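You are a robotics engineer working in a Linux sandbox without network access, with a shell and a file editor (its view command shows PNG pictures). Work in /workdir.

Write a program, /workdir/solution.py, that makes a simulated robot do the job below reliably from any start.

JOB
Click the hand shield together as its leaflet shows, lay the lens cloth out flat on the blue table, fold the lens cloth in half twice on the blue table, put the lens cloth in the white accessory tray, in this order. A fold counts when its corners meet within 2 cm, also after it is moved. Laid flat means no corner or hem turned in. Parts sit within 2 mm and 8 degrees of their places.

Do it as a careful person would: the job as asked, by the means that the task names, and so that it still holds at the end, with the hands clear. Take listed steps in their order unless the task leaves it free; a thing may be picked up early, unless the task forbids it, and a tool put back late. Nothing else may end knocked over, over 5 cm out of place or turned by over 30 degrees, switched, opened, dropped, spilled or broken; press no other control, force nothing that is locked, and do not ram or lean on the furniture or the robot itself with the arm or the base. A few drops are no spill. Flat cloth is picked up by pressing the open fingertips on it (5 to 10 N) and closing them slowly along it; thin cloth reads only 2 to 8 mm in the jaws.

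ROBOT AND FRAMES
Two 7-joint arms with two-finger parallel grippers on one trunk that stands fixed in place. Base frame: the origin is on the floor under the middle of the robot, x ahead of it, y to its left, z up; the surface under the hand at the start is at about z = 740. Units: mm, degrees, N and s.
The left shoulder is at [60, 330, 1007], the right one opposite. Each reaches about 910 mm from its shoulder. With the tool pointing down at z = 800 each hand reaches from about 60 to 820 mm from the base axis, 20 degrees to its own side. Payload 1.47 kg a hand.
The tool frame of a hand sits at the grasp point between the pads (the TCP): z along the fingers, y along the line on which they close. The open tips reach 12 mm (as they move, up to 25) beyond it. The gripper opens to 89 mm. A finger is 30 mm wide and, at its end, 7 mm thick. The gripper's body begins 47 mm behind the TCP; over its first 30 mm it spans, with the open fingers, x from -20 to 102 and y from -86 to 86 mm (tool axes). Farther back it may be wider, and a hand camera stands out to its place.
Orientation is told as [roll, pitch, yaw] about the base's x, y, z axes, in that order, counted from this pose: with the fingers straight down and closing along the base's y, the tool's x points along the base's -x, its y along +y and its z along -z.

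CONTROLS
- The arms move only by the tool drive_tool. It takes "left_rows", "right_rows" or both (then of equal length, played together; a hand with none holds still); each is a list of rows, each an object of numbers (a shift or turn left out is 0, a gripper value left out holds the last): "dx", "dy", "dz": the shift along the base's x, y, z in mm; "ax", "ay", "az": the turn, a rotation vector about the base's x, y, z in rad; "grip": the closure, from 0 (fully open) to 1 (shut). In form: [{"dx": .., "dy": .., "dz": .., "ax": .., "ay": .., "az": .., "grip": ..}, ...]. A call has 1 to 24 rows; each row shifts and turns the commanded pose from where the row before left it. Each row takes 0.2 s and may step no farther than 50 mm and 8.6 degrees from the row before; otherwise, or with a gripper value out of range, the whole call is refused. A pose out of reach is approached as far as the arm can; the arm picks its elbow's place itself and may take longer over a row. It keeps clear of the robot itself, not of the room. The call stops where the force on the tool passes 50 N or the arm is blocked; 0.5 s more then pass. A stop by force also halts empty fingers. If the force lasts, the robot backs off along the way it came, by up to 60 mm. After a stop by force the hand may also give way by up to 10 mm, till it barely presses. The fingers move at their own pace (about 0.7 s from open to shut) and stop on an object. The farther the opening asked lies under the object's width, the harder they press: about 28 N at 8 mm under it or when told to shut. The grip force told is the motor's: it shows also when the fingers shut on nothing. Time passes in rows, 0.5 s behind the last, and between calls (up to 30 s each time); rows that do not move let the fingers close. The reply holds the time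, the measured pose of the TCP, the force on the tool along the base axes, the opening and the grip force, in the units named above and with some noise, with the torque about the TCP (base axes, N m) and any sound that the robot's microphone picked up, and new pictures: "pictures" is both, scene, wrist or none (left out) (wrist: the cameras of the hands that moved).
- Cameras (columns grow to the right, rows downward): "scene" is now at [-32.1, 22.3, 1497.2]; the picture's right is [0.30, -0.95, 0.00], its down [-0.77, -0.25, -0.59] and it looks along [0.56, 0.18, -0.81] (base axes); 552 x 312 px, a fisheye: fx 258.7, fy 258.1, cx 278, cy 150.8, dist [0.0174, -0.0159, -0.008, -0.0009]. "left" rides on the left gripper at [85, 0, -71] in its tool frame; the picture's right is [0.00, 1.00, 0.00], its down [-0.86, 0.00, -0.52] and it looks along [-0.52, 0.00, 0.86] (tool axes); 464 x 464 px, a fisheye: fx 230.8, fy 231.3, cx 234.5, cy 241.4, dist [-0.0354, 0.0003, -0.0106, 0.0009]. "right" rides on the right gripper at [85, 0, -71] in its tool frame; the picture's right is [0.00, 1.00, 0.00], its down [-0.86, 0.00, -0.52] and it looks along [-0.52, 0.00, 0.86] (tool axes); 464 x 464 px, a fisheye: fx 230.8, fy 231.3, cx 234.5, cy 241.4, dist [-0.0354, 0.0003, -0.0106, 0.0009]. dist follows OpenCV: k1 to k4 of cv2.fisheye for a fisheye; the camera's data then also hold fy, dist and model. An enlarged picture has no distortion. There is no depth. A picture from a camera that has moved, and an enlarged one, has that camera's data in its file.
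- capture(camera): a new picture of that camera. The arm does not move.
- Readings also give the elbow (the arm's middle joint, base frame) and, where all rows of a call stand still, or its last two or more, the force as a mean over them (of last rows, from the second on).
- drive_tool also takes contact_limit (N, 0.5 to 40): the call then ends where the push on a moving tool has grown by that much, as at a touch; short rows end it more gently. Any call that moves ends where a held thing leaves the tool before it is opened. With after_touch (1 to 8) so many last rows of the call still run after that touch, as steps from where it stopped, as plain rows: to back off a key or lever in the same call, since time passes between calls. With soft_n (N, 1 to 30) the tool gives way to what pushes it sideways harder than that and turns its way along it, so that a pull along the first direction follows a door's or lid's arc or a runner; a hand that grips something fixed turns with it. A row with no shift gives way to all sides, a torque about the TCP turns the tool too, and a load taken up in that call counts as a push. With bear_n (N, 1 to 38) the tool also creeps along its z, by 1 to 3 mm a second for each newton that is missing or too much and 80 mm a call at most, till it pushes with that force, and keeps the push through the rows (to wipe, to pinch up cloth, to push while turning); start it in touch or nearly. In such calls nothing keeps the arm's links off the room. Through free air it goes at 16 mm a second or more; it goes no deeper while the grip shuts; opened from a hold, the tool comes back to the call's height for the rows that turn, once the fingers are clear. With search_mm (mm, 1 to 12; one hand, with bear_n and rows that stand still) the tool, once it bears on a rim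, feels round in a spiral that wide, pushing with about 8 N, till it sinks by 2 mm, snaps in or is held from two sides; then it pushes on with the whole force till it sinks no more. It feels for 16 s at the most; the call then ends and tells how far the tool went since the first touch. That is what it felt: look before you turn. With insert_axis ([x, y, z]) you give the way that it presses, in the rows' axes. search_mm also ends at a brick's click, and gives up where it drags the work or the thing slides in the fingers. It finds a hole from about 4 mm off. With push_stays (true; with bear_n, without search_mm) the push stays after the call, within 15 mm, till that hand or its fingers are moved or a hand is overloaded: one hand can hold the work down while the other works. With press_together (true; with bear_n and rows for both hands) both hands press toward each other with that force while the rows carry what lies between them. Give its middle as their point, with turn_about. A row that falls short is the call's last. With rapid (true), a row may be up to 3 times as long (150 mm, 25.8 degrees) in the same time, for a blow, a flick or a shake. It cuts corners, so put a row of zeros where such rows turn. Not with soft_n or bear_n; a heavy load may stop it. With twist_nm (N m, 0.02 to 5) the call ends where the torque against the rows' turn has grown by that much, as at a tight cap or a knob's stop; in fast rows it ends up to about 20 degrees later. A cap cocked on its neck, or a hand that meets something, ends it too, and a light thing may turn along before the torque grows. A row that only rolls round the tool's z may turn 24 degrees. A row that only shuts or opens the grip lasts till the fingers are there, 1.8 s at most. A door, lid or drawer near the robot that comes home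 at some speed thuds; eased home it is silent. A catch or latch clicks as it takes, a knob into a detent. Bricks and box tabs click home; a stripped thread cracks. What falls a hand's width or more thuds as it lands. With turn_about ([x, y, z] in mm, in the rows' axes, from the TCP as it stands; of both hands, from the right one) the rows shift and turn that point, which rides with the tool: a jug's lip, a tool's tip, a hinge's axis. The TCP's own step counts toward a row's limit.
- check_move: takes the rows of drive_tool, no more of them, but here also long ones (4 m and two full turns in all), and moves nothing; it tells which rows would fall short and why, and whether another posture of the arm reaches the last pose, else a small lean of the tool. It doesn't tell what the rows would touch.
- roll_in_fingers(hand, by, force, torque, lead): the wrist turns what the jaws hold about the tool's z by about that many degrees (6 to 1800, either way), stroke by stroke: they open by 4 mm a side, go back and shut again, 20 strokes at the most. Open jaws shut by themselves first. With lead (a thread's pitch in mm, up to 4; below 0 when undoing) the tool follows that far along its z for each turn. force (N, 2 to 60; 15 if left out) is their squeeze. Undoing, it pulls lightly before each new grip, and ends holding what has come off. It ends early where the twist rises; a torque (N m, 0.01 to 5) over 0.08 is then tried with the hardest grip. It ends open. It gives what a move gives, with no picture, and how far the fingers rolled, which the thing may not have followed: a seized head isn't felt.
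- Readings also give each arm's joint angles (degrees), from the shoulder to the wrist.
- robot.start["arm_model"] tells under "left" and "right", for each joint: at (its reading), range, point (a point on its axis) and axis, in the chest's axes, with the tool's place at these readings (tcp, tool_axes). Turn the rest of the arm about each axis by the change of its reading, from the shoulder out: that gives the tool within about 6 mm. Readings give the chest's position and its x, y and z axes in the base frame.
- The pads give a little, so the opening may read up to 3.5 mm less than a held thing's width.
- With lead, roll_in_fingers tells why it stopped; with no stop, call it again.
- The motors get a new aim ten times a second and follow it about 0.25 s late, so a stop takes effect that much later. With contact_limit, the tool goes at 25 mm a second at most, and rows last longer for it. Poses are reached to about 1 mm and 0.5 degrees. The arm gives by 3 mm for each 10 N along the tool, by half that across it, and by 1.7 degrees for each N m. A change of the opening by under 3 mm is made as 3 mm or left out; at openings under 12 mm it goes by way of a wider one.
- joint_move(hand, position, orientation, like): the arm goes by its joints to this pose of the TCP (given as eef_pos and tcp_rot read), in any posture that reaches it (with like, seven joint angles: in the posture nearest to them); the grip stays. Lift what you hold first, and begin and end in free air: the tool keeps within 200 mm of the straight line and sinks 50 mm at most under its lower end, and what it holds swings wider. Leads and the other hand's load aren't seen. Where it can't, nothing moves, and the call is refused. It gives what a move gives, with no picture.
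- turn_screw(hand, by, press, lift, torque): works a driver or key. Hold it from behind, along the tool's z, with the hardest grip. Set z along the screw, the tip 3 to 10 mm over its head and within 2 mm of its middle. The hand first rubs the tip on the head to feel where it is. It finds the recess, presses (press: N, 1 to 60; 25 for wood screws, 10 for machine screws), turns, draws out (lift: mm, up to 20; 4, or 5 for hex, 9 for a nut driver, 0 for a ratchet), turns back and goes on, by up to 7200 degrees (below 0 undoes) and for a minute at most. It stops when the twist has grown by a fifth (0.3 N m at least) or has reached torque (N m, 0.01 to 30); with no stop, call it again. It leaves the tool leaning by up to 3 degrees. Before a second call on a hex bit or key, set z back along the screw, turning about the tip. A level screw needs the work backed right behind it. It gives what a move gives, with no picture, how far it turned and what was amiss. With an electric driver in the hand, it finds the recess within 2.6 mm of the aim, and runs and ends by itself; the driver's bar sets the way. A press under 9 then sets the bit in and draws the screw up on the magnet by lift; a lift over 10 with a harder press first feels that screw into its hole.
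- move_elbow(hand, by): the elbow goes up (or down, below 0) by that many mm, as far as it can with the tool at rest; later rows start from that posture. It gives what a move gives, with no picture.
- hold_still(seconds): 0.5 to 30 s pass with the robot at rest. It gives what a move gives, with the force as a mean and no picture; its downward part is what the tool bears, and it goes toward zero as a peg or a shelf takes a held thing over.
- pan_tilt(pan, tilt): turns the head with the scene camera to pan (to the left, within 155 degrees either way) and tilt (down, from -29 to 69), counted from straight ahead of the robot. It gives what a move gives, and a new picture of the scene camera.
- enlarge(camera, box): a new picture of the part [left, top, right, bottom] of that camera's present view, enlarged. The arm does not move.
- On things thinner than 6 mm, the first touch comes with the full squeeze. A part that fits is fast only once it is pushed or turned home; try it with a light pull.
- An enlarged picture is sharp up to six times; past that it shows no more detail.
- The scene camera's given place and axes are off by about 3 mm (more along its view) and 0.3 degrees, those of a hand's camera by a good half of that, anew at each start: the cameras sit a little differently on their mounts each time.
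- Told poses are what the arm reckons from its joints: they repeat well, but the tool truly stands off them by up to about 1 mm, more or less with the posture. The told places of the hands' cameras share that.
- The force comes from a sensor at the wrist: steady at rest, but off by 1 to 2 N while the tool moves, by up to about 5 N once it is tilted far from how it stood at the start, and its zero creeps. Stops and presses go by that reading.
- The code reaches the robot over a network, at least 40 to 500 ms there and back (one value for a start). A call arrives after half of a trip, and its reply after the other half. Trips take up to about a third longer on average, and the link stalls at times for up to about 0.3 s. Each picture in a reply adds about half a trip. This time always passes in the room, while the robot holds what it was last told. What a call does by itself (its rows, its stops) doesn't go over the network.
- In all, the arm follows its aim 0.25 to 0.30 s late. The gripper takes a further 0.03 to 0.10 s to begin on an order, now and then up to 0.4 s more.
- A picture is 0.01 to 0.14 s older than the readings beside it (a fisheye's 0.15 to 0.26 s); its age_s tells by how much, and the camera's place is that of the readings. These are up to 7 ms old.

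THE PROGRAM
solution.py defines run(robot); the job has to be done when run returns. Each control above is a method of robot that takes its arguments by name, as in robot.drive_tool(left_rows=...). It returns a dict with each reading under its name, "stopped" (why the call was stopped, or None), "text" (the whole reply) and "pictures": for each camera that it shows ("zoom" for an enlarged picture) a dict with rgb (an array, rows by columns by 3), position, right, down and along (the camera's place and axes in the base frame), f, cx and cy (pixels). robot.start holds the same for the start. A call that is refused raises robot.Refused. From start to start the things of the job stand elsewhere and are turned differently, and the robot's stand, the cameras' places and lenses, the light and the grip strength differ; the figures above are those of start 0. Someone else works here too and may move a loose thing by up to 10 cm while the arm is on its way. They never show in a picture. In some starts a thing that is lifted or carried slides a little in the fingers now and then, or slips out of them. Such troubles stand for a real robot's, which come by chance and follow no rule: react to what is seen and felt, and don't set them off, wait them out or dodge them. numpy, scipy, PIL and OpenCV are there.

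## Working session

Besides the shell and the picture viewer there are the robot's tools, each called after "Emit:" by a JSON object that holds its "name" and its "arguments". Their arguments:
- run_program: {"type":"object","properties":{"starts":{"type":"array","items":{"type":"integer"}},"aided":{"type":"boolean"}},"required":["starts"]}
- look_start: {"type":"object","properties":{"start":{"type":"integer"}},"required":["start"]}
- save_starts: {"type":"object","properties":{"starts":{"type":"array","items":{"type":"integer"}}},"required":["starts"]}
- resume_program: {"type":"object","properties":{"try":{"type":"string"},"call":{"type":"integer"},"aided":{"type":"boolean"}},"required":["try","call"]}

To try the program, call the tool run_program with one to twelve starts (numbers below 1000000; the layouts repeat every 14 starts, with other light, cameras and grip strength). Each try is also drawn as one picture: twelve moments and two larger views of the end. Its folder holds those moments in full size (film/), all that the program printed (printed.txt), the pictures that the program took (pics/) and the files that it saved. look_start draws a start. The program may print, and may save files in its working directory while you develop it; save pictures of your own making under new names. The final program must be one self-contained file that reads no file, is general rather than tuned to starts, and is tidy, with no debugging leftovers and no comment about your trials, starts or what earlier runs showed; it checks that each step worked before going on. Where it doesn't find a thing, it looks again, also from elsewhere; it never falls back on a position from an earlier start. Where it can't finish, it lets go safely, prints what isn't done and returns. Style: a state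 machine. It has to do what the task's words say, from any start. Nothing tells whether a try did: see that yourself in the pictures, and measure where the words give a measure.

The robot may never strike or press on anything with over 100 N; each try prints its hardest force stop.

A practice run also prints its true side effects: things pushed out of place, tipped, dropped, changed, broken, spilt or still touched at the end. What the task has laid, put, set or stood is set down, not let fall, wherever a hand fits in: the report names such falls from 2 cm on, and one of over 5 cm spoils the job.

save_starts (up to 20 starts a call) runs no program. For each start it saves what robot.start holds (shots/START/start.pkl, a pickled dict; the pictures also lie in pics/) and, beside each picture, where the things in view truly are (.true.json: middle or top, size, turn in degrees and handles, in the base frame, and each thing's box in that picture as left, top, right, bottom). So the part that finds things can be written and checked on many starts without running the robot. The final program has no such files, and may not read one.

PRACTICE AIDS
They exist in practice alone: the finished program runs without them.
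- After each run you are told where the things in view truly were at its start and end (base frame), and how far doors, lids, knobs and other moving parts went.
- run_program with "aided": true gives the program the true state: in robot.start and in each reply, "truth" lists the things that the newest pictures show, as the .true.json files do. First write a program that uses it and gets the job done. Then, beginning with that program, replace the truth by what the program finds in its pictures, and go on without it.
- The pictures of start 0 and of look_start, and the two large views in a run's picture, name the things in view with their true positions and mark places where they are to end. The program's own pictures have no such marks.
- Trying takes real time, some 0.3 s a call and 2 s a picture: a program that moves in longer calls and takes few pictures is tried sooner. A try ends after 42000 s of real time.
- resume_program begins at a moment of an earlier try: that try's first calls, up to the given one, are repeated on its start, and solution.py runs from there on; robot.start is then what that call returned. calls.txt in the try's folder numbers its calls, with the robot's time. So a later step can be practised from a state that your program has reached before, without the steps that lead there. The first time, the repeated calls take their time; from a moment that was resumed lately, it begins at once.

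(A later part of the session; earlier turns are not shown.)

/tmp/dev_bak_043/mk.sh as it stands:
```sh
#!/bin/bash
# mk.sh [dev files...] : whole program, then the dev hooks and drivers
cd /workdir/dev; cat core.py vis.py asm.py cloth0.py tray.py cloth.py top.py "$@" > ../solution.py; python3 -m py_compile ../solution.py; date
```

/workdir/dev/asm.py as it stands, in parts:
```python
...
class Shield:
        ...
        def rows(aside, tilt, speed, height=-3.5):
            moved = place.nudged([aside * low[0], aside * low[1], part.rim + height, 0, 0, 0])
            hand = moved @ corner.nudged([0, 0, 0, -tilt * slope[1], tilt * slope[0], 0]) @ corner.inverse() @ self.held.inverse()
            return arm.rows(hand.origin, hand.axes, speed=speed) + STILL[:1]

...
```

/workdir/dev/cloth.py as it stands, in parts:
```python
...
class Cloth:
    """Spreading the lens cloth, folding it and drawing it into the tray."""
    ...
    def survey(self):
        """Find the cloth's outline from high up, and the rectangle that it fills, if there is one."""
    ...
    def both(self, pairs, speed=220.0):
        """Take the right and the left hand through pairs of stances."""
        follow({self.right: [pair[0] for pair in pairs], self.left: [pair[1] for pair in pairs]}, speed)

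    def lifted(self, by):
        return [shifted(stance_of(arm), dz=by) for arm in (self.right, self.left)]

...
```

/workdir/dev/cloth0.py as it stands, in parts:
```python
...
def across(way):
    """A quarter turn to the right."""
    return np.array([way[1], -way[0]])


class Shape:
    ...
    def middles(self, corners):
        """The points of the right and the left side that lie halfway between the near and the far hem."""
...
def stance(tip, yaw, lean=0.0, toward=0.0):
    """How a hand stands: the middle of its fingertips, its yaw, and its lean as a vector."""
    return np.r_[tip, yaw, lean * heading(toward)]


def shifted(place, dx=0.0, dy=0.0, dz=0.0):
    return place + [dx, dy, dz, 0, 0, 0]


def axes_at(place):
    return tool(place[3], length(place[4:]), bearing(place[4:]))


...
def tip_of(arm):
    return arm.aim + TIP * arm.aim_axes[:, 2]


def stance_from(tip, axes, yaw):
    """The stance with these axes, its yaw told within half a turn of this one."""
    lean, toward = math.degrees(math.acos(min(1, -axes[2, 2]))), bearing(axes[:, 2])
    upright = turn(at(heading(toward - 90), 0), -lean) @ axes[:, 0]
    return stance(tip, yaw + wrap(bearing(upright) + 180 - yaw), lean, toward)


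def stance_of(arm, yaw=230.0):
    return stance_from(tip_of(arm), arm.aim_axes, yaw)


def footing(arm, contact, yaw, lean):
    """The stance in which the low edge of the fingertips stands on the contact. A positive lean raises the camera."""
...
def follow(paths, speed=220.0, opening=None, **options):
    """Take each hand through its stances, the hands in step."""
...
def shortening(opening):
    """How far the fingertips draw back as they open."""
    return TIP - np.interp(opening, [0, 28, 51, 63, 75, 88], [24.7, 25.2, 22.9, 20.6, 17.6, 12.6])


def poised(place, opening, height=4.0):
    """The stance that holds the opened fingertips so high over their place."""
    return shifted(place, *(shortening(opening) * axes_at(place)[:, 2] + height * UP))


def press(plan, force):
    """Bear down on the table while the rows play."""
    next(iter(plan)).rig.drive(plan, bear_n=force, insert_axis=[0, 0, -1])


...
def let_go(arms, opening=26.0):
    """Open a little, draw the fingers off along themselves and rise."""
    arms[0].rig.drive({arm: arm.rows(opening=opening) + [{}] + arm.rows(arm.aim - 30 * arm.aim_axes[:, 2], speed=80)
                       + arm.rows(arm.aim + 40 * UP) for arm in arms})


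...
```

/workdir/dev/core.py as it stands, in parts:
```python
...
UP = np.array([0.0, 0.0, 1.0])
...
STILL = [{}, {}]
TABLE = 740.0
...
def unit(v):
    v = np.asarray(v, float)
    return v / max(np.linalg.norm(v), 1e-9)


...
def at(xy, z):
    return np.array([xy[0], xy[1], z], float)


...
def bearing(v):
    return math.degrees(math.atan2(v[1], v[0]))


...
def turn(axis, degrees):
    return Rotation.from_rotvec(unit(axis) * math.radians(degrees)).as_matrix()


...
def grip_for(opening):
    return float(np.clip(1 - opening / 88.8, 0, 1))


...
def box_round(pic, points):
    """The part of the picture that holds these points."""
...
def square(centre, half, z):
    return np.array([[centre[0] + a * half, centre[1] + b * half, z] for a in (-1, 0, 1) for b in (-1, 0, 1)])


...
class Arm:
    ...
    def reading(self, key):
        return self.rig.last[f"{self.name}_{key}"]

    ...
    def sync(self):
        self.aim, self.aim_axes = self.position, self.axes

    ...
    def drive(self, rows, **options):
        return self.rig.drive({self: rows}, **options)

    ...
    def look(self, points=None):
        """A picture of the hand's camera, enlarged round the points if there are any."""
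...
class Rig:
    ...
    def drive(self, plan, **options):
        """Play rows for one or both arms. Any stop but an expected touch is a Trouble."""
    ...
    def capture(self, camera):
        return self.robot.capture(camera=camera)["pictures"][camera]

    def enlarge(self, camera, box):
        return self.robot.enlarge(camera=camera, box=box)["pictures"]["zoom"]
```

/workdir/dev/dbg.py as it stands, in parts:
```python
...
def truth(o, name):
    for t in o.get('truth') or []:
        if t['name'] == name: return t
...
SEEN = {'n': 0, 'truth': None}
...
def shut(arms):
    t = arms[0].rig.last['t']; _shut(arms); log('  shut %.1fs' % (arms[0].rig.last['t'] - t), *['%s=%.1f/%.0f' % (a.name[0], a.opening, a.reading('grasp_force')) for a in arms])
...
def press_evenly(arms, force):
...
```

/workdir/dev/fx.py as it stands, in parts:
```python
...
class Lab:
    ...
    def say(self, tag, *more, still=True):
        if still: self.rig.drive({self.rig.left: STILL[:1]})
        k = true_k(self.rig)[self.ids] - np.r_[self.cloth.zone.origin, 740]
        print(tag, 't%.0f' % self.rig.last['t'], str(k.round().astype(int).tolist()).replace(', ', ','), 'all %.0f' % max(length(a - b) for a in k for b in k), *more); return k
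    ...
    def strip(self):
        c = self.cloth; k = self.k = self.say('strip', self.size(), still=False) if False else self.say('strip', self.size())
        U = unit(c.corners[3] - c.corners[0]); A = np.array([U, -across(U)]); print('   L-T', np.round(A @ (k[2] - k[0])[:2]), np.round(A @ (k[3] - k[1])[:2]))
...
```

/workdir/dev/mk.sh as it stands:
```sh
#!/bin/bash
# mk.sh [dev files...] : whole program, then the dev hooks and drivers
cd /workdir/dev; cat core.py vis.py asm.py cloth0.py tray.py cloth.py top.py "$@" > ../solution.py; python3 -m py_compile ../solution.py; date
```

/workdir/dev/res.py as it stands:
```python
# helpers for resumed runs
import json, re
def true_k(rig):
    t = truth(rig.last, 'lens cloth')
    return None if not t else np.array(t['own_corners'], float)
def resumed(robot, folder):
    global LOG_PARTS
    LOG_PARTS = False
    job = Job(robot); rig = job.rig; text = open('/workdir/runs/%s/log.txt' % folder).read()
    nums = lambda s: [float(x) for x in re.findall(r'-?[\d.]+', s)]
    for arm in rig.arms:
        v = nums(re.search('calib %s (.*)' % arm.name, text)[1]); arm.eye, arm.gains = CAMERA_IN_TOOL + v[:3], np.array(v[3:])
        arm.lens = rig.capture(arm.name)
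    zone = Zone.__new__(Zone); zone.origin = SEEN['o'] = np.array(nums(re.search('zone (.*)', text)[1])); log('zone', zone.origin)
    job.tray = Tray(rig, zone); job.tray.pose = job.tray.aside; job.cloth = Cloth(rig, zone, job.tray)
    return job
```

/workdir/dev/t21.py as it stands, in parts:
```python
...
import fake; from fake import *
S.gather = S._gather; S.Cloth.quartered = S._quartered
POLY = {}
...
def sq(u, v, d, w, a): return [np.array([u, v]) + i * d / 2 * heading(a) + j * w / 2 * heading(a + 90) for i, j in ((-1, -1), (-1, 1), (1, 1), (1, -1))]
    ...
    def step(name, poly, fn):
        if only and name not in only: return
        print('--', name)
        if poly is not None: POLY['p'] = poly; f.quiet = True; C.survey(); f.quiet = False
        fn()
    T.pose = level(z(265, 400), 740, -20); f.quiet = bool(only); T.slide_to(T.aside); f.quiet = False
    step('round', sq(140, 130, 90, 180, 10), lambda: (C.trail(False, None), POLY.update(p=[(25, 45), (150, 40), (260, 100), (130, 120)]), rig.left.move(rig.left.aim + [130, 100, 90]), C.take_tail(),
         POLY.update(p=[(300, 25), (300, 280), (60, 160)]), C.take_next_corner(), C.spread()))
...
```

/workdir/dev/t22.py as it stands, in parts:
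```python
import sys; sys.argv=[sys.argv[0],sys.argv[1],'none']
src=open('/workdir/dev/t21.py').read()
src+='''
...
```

View /workdir/pics/m.png

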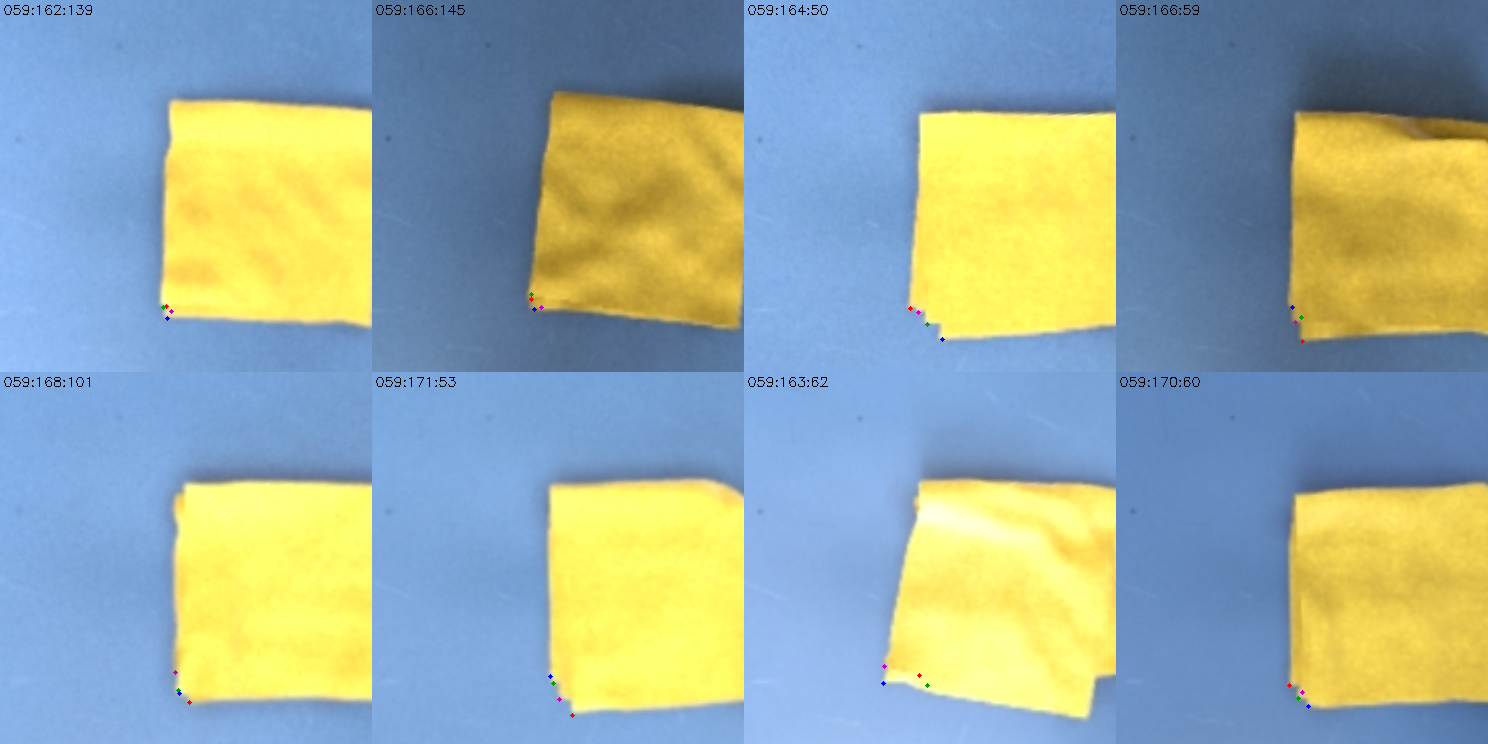

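```bash
cd /workdir; sed -n 1,200p dev/e10.py | cut -c1-170 | head -60
```

```text
def fold_one(self, c):
    rig, L, R = self.rig, self.L, self.R
    back = OPT['bias'] * unit(c[0] - c[3])
    a, b = (c[0] + c[3]) / 2 + back, (c[1] + c[2]) / 2 + back
    w = unit(b - a); yaw = bearing(w) + 180
    self.take({R: footing(R, a + 6 * w, yaw, 15), L: footing(L, b - 6 * w, yaw, -12)}, OPT['open1'])
    sr, sl = stance_of(R, 270), stance_of(L, 270)
    half = length(sl[:2] - sr[:2]) / 2 + 1
    middle, goal = (sl[:2] + sr[:2]) / 2, self.p(34 + half, 195)
    def both(centre, way, z, lean, right):
        return stance(at(centre - half * heading(way), TABLE + z), way + 180, right, 90), stance(at(centre + half * heading(way), TABLE + z), way + 180, lean, 90)
    way = bearing(w)
    self.both([(shifted(sr, dz=150), shifted(sl, dz=150))] + [both(middle + s * (goal - middle), way + s * (6 - way), 165, 10 * s, 25 + 17 * s) for s in (.2, .4, .6, .8, 
    self.holding(); peek(rig, 'hang1', goal)
    self.both([both(goal, 6, 135, 10, 42), both(goal - [0, 45], 5, 110, 12, 40)], 100); peek(rig, 'mid1', goal)
    self.both([both(goal - [0, 130], 3, 30, 20, 28), both(goal - [0, 158], 2, 13, 22, 26)], 100); peek(rig, 'laid1', goal)
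    let_go(rig, (L, R))

def fold_two(self, c):
    rig, L, R = self.rig, self.L, self.R
    a, b = (c[0] + c[3]) / 2, (c[1] + c[2]) / 2
    w = unit(b - a); yaw = bearing(w) + 180
    self.follow({L: [shifted(footing(L, b - 5 * w, yaw, -OPT['lean2']), dz=100)]})
    shape = see(rig, L, b, 45, 'E')
    o = shape.outline - b; o = o[(np.abs(o @ [w[1], -w[0]]) < 30) & (o @ w > -25)]
    log('E hem', np.round(np.percentile(o @ w, [5, 50, 95]), 1)); b = b + w * np.median(o @ w)
    pinch(rig, {L: footing(L, b - OPT['inset'] * w, yaw, -OPT['lean2'])}, OPT['open2'])
    keep('lift', (rig.enlarge('left', [150, 190, 320, 360]), b, w)); ct(rig.seen, 'E lifted')
    self.take({R: footing(R, a + 6 * w, yaw, 33)}, OPT['open2'])
    sr, sl = stance_of(R, 270), stance_of(L, 270)
    side = np.array([w[1], -w[0]])
    def both(along, z):
        return [np.r_[at(s[:2] + along * side, TABLE + z), s[3:]] for s in (sr, sl)]
    self.both([both(0, 60)], 130); keep('lift2', (rig.capture('left'), rig.capture('right'))); ct(rig.seen, 'E 60')
    self.both([both(0, 165), both(65, 160)], 130)
    self.holding(); peek(rig, 'hang2', a + 70 * w)
    self.both([both(65, 135), both(20, 110), both(-70, 28), both(-105, 16)], 100); peek(rig, 'laid2', a + 70 * w)
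    rig.drive({h: h.rows(opening=26) + [{}] + h.rows(h.aim - at(40 * side, 0), speed=80) + h.rows(h.aim + 70 * UP) for h in (L, R)})

def run(robot):
    rig = Rig(robot)
    L, R = rig.left, rig.right
    OPT.update(carry=0, open1=42, open2=42, inset=5, lean2=18, bias=0)
    C = Cloth(rig, 320, 322.5); home, slant = np.array([500.0, 763.0]), 4.0
    fold_one(C, report(C.survey('flat'), 'flat')); C.park_right()
    c = report(C.survey('fold1'), 'fold1')
    for p in (c[1], c[2]): see(rig, L, p, 40, 'open')
    fold_two(C, c); C.park_right()
    c = report(C.survey('fold2'), 'fold2'); see(rig, L, c[2], 40, 'open2')
    t = truth(rig.seen, 'white accessory tray') or truth(rig.robot.capture(camera='scene'), 'white accessory tray')
    move_tray(rig, np.array((t.get('top') or t['centre'])[:2]), wrap(t['yaw'], 90), home, slant)
    C.carry(c, home, slant)
    look_down(rig, L, home, 260, 130, 'tray')
```

```bash
cd /workdir
cd dev; cat > e30.py <<'EOF'
def scene(lab, point, half=90, h=60):
    rig = lab.rig; pic = SEEN.get('scene') or rig.capture('scene'); SEEN['scene'] = pic
    rig.enlarge('scene', box_round(pic, np.r_[square(point, half, TABLE), square(point, half, TABLE + h)]))
def face(lab, wide=88, chord=50, bias=16, inside=20, height=24, w=50, lean=45, low=12, pull=10, shots=True, du=0, stop=None):
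    cloth, rig = lab.cloth, lab.rig; R, L = rig.right, rig.left
    a, b = cloth.shape.middles(cloth.corners); line, way = unit(b - a), bearing(b - a); U = across(line); k0 = lab.k; a, b = a + du * U, b + (du - bias) * U
    pr, pl = footing(R, a + max(14, cloth.zone(0, 60)[1] - a[1]) * line, way + 180, 47), footing(L, b - 14 * line, way + 180, -12)
    def shot(tag, look=False):
        if look and shots: L.drive(STILL[:1]); p = tip_of(L)[:2] if look == 'tip' else b; L.look(np.r_[square(p, 45, TABLE), square(p, 30, TABLE + 45)])
        k = true_k(rig)
        if k is None: print(tag, 'unseen'); return
        k = k[lab.ids] - np.r_[cloth.zone.origin, 740]; m = (k - k0)[:, :2] @ U; n = (k - k0)[:, :2] @ line
        print(tag, 'w %.1f/%.0f %.1f/%.0f' % (R.opening, R.reading('grasp_force'), L.opening, L.reading('grasp_force')), 'T in %.0f %.0f  L in %.0f %.0f' % (m[0], -m[1], m[2], -m[3]), 'v', n.round().astype(int), 'F', L.force, 'top', truth(rig.last, 'lens cloth')['top_z'] - 740, 't%.1f' % rig.last['t'])
    follow({R: [shifted(pr, dz=110)], L: [shifted(pl, dz=110)]}, opening=40); L.drive(L.rows(opening=wide))
    follow({R: [poised(pr, 40, 28), poised(pr, 40)], L: [poised(pl, wide, 28), poised(pl, wide)]}); press_evenly([R, L], 8); shot('down')
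    def steps(arm, wide, narrow):
        ws = np.linspace(wide, narrow, 5); return [arm.rows(arm.aim + back * arm.aim_axes[:, 2], opening=x)[0] for x, back in zip(ws[1:], np.diff(shortening(ws)))] + [{}]
    press({R: steps(R, 40, 13), L: steps(L, wide, chord + 7)}, 8)
    rig.drive({R: [{'grip': 1.0}, {}], L: [{'grip': grip_for(chord)}, {}]}); shot('arch', True)
    grasp = stance(at(b - inside * line, TABLE + height), way + 90, lean, way + 180); z = axes_at(grasp)[:, 2]
    with suppress(Slip): rig.drive({R: R.rows(R.aim + 8 * UP), L: L.rows(L.aim + 55 * UP, speed=140)})
    R.sync(); L.sync()
    follow({L: [shifted(grasp, *(-65 * z))]}, opening=w); shot('before', True)
    follow({L: [shifted(grasp, *(-12 * z))]}, 120); follow({L: [grasp]}, 25, contact_limit=5.0); shot('in', True)
    shut([L]); shot('shut', True)
    if stop == 'shut': return
    held = [stance_of(R), stance_of(L)]; spin = turn(UP, 90 - way)
    def pair(u, v, h, hl=None):
        return [stance_from(at(cloth.zone(u, v) + (spin @ (p[:3] - held[0][:3]))[:2], TABLE + zz), spin @ axes_at(p), p[3])
                for p, zz in zip(held, (h + 10, h + 20 if hl is None else hl))]
    cloth.both([cloth.lifted(125), pair(60, 55, 155), pair(-48, 55, 150)], 140); shot('hung')
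    cloth.both([pair(-48, 55, 85), pair(15, 55, 62)], 110)
    cloth.both([pair(130, 55, 24, 36), pair(178, 55, 8, low)], 110); lab.say('laid', R.opening, L.opening)
    if shots: L.look(np.r_[square(tip_of(L)[:2], 45, TABLE), square(tip_of(L)[:2], 30, TABLE + 45)]); scene(lab, cloth.zone(130, 110))
    up = L.aim_axes[:, 1] * np.sign(L.aim_axes[2, 1])
    L.drive(L.rows(L.aim + 8 * up, opening=18) + [{}] + (L.rows(L.aim + [pull, 0, 0], speed=50) if pull else []) + L.rows(L.aim + [0, 45, 8], speed=80) + L.rows(L.aim + 50 * UP)); lab.say('left off', still=False)
    let_go([R]); lab.say('packet', 'top', truth(rig.last, 'lens cloth')['top_z'] - 740, still=False)
    if shots: L.look(np.r_[square(cloth.zone(130, 120), 90, TABLE)])
def run(robot):
    lab = Lab(robot, '044_start148', [1, 0, 2, 3]); lab.cloth.survey(); lab.strip(); face(lab)
EOF
./mk.sh dbg.py res.py fx.py e30.py; cat > t30.py <<'EOF'
import sys; sys.argv = [sys.argv[0], sys.argv[1], 'none']
src = open('/workdir/dev/t21.py').read().replace("S.gather = S._gather; S.Cloth.quartered = S._quartered", "")
src = src[:src.index("    step('round'")] + '''
    only = []
    class Lb: pass
    lab = Lb(); lab.cloth, lab.rig, lab.k, lab.say = C, rig, None, (lambda *a, **k: None)
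    S.true_k = lambda rig: None; S.truth = lambda *a: {'top_z': 0}
    step('face', sq(160, 100, 300, 148, 7), lambda: S.face(lab, shots=False))
'''
exec(src)
EOF
cd /tmp; python3 /workdir/dev/t30.py 0,7 2>&1 | cut -c1-190 | tail -52
```

```text
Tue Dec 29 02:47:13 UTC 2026
-- face
  t29 l [138 144 113] lean 11 margin 49 J[ 2 14 52 63] r [165  69 120] lean 48 margin 37 J[ 10  42  29 -70] gap (50, 4, 5, '[165  51 137]')
  t30 l [138 144 113] lean 11 margin 49 J[ 1 14 52 63] gap (50, 4, 5, '[165  51 137]')
  t31 l [139 141  -5] lean 11 margin 45 J[ 2 20 33 56] r [165  70  14] lean 48 margin 31 J[ 10  49  25 -80] gap (49, 4, 5, '[165  51  30]')
down unseen
  t35 l [139 143   3] lean 11 margin 45 J[ 0 20 34 56] r [165  69  10] lean 48 margin 30 J[  3  58  27 -83] gap (49, 4, 5, '[165  51  26]')
arch unseen
  t37 l [139 143  58] lean 11 margin 45 J[ 0 16 43 60] r [165  69  18] lean 48 margin 30 J[  2  58  28 -83] gap (48, 4, 5, '[165  51  34]')
  t40 l [132 197  70] lean 44 margin 47 J[  3  33  76 -55] gap (60, 4, 5, '[165  51  34]')
before unseen
  t41 l [136 160  32] lean 44 margin 64 J[  3  37  69 -57] gap (84, 5, 5, '[165  51  34]')
  t43 l [138 152  24] lean 44 margin 63 J[  2  38  68 -58] gap (76, 5, 5, '[165  51  34]')
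in unseen
  t44 l [138 152  24] lean 44 margin 63 J[  1  38  68 -58] gap (76, 5, 5, '[165  51  34]')
shut unseen
  t47 l [-65 140 170] lean 44 margin 43 J[ -5  20  91 -65] r [-48  55 160] lean 48 margin 33 J[  3  65   4 -71] gap (66, 0, 5, '[-50  37 177]')
hung unseen
  t49 l [ -2 140  82] lean 44 margin 39 J[  1  27  76 -66] r [15 55 72] lean 48 margin 65 J[  6  83   6 -96] gap (65, 0, 3, '[-50  37 112]')
  t52 l [161 140  12] lean 44 margin 47 J[  3  35  70 -58] r [178  55  18] lean 48 margin 36 J[ -4  70  24 -84] gap (76, 5, 5, '[109  37  57]')
  t54 l [171 180  76] lean 44 margin 70 J[  0  33  81 -55] gap (69, 6, 6, '[176  37  35]')
  t56 r [176  33  78] lean 48 margin 36 J[ -3  68  24 -84] gap (121, 6, 5, '[176  37  35]')
==== layout 7
  t6 r [ -40 -603  255] lean 0 margin 40 J[ -5  -2  75 -26] gap (165, 5, 5, '[  60 -296  321]')
  t11 l [199 360 226] lean 5 margin 27 J[ -3   2  60 -18] gap (448, 1, 1, '[ -40 -602  280]')
  t13 l [228 299 103] lean 0 margin 72 J[  1   0  52 -29] gap (495, 1, 1, '[ -40 -602  280]')
  t14 l [228 299  45] lean 0 margin 71 J[  0   0  44 -29] gap (515, 0, 1, '[ -40 -602  280]')
  t16 l [228 299  13] lean 0 margin 70 J[  0   0  40 -29] gap (519, 0, 1, '[ -40 -602  280]')
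  t17 l [228 299  13] lean 0 margin 70 J[  0   0  40 -29] gap (522, 0, 1, '[ -40 -602  280]')
  t19 l [130 405  13] lean 0 margin 55 J[ -4   2  34 -26] gap (518, 0, 1, '[ -40 -602  280]')
  t20 l [130 405  98] lean 0 margin 55 J[ -3   0  47 -24] gap (500, 0, 1, '[ -40 -602  280]')
  t22 l [ 64 472 226] lean 5 margin 56 J[ -4   3  60 -38] gap (453, 1, 1, '[ -40 -602  280]')
-- face
  t28 l [138 144 113] lean 11 margin 49 J[ 2 16 45 88] r [164  69 120] lean 46 margin 40 J[  11   56   40 -101] gap (49, 4, 5, '[166  51 137]')
  t29 l [138 144 113] lean 11 margin 50 J[ 2 16 45 88] gap (49, 4, 5, '[166  51 137]')
  t31 l [139 141  -5] lean 11 margin 46 J[ 2 23 27 80] r [164  70  14] lean 46 margin 60 J[   9   66   36 -114] gap (48, 4, 5, '[166  52  31]')
down unseen
  t35 l [139 143   3] lean 11 margin 47 J[ 0 24 28 80] r [164  69  10] lean 46 margin 58 J[   2   71   39 -116] gap (48, 4, 5, '[166  51  27]')
arch unseen
  t36 l [139 143  58] lean 11 margin 47 J[-1 20 37 84] r [164  69  18] lean 46 margin 59 J[   1   71   40 -115] gap (47, 4, 5, '[166  51  35]')
  t39 l [132 197  70] lean 44 margin 47 J[  0  51  61 -48] gap (60, 4, 5, '[166  51  35]')
before unseen
  t41 l [136 160  32] lean 44 margin 52 J[  3  57  54 -51] gap (83, 5, 5, '[166  51  35]')
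  t42 l [138 152  24] lean 44 margin 52 J[  2  59  53 -52] gap (75, 5, 5, '[166  51  35]')
in unseen
  t43 l [138 152  24] lean 44 margin 52 J[  1  59  53 -52] gap (75, 5, 5, '[166  51  35]')
shut unseen
  t46 l [-64 140 170] lean 44 margin 21 J[ -3  39  77 -41] r [-48  55 160] lean 46 margin 50 J[   6   85   21 -107] gap (74, 5, 5, '[ 87  40 176]')
hung unseen
  t49 l [ -1 140  82] lean 44 margin 17 J[  0  50  61 -53] r [15 55 72] lean 46 margin 48 J[   0   96   27 -125] gap (75, 5, 5, '[-1 37 95]')
  t51 l [162 140  12] lean 44 margin 32 J[  1  54  57 -52] r [178  55  18] lean 46 margin 50 J[  -3   80   37 -116] gap (75, 5, 5, '[111  37  57]')
  t53 l [172 179  76] lean 44 margin 61 J[ -1  48  66 -46] gap (69, 6, 6, '[178  37  35]')
  t55 r [178  33  78] lean 46 margin 58 J[  -3   74   39 -111] gap (120, 6, 5, '[178  37  35]')
```

Emit:
{"name": "resume_program", "arguments": {"try": "048_start148", "call": 146, "aided": true}}

```text
start 148: the program ran to its end; ended at 298 s after 36 calls; force stops 0; side effects: hs tray was pushed out of place; picture: runs/060_start148/film.png
truly, at the start (base frame, mm): clear cover glass middle [690.0, -138.0, 759.0], turned -90.0 degrees; dark green filter glass middle [610.0, -138.0, 759.0], turned -90.0 degrees; clear cover glass middle [530.0, -138.0, 759.0], turned -90.0 degrees; yellow glass retainer middle [448.0, -138.0, 756.0], turned -90.0 degrees; black shield grip middle [434.0, 55.0, 771.0], turned 0.0 degrees; lens cloth middle [574.0, 271.0, 760.0], its own corners [[549.0, 383.0, 741.0], [624.0, 298.0, 742.0], [525.0, 169.0, 755.0], [575.0, 186.0, 791.0]], 21% lying open; blue table top [720.0, 340.0, 740.0], turned -90.0 degrees; white accessory tray top [552.0, 615.0, 744.0], turned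 -71.0 degrees; short kitting board middle [570.0, -20.0, 749.0], turned -90.0 degrees; hand shield middle [604.0, 58.0, 766.0], turned -90.0 degrees
truly, at the end (base frame, mm): clear cover glass middle [690.0, -138.0, 759.0], turned -90.0 degrees; dark green filter glass middle [610.0, -138.0, 759.0], turned -90.0 degrees; clear cover glass middle [530.0, -138.0, 759.0], turned -90.0 degrees; yellow glass retainer middle [448.0, -138.0, 756.0], turned -90.0 degrees; black shield grip middle [434.0, 55.0, 771.0], turned 0.0 degrees; lens cloth middle [474.0, 243.0, 747.0], its own corners [[421.0, 351.0, 741.0], [425.0, 346.0, 743.0], [365.0, 262.0, 741.0], [380.0, 155.0, 741.0]], 36% lying open; blue table top [720.0, 340.0, 740.0], turned -90.0 degrees; white accessory tray top [501.0, 685.0, 744.0], turned -90.0 degrees; hand shield middle [604.0, 58.0, 766.0], turned -90.0 degrees; short kitting board middle [570.0, -20.0, 749.0], turned -90.0 degrees; white accessory tray middle [501.0, 685.0, 755.0], turned -90.0 degrees; shield leaflet middle [873.0, 232.0, 873.0], turned -88.0 degrees
strip t252 [[6,178,1],[297,196,18],[1,175,1],[294,206,1]] all 297 [300. 148.   6.] [10.  3.  3.]
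   L-T [-5. -2.] [-2. 10.]
down w 40.3/0 89.2/4 T in 1 -0  L in 1 -0 v [0 0 0 0] F [-2.2 -1.   8.2] top 18.0 t262.4
arch w 3.3/12 51.1/3 T in 22 15  L in 22 16 v [2 2 2 2] F [-0.8 -0.6 11.4] top 31.0 t270.9
before w 3.0/11 50.3/0 T in 19 20  L in 21 22 v [0 5 1 4] F [-2.6  0.6 -0.8] top 34.0 t276.1
in w 3.0/10 50.3/0 T in 19 20  L in 21 22 v [0 5 1 4] F [-3.   0.2 -0.6] top 34.0 t279.4
shut w 3.0/10 1.5/28 T in 21 20  L in 21 22 v [1 5 1 4] F [-2.9  0.1 -0.6] top 32.0 t281.8
hung w 1.9/8 1.5/28 T in -55 316  L in -65 324 v [  -1    4  -97 -130] F [-1.9  0.  -0.1] top 178.0 t285.9
laid t292 [[53,168,3],[46,172,1],[-3,87,1],[9,-16,12]] all 192 1.9 1.5
left off t295 [[54,170,3],[50,176,1],[-3,87,1],[9,-16,12]] all 197
packet t297 [[53,174,3],[49,179,1],[-7,90,1],[8,-17,1]] all 200 top 35.0
```

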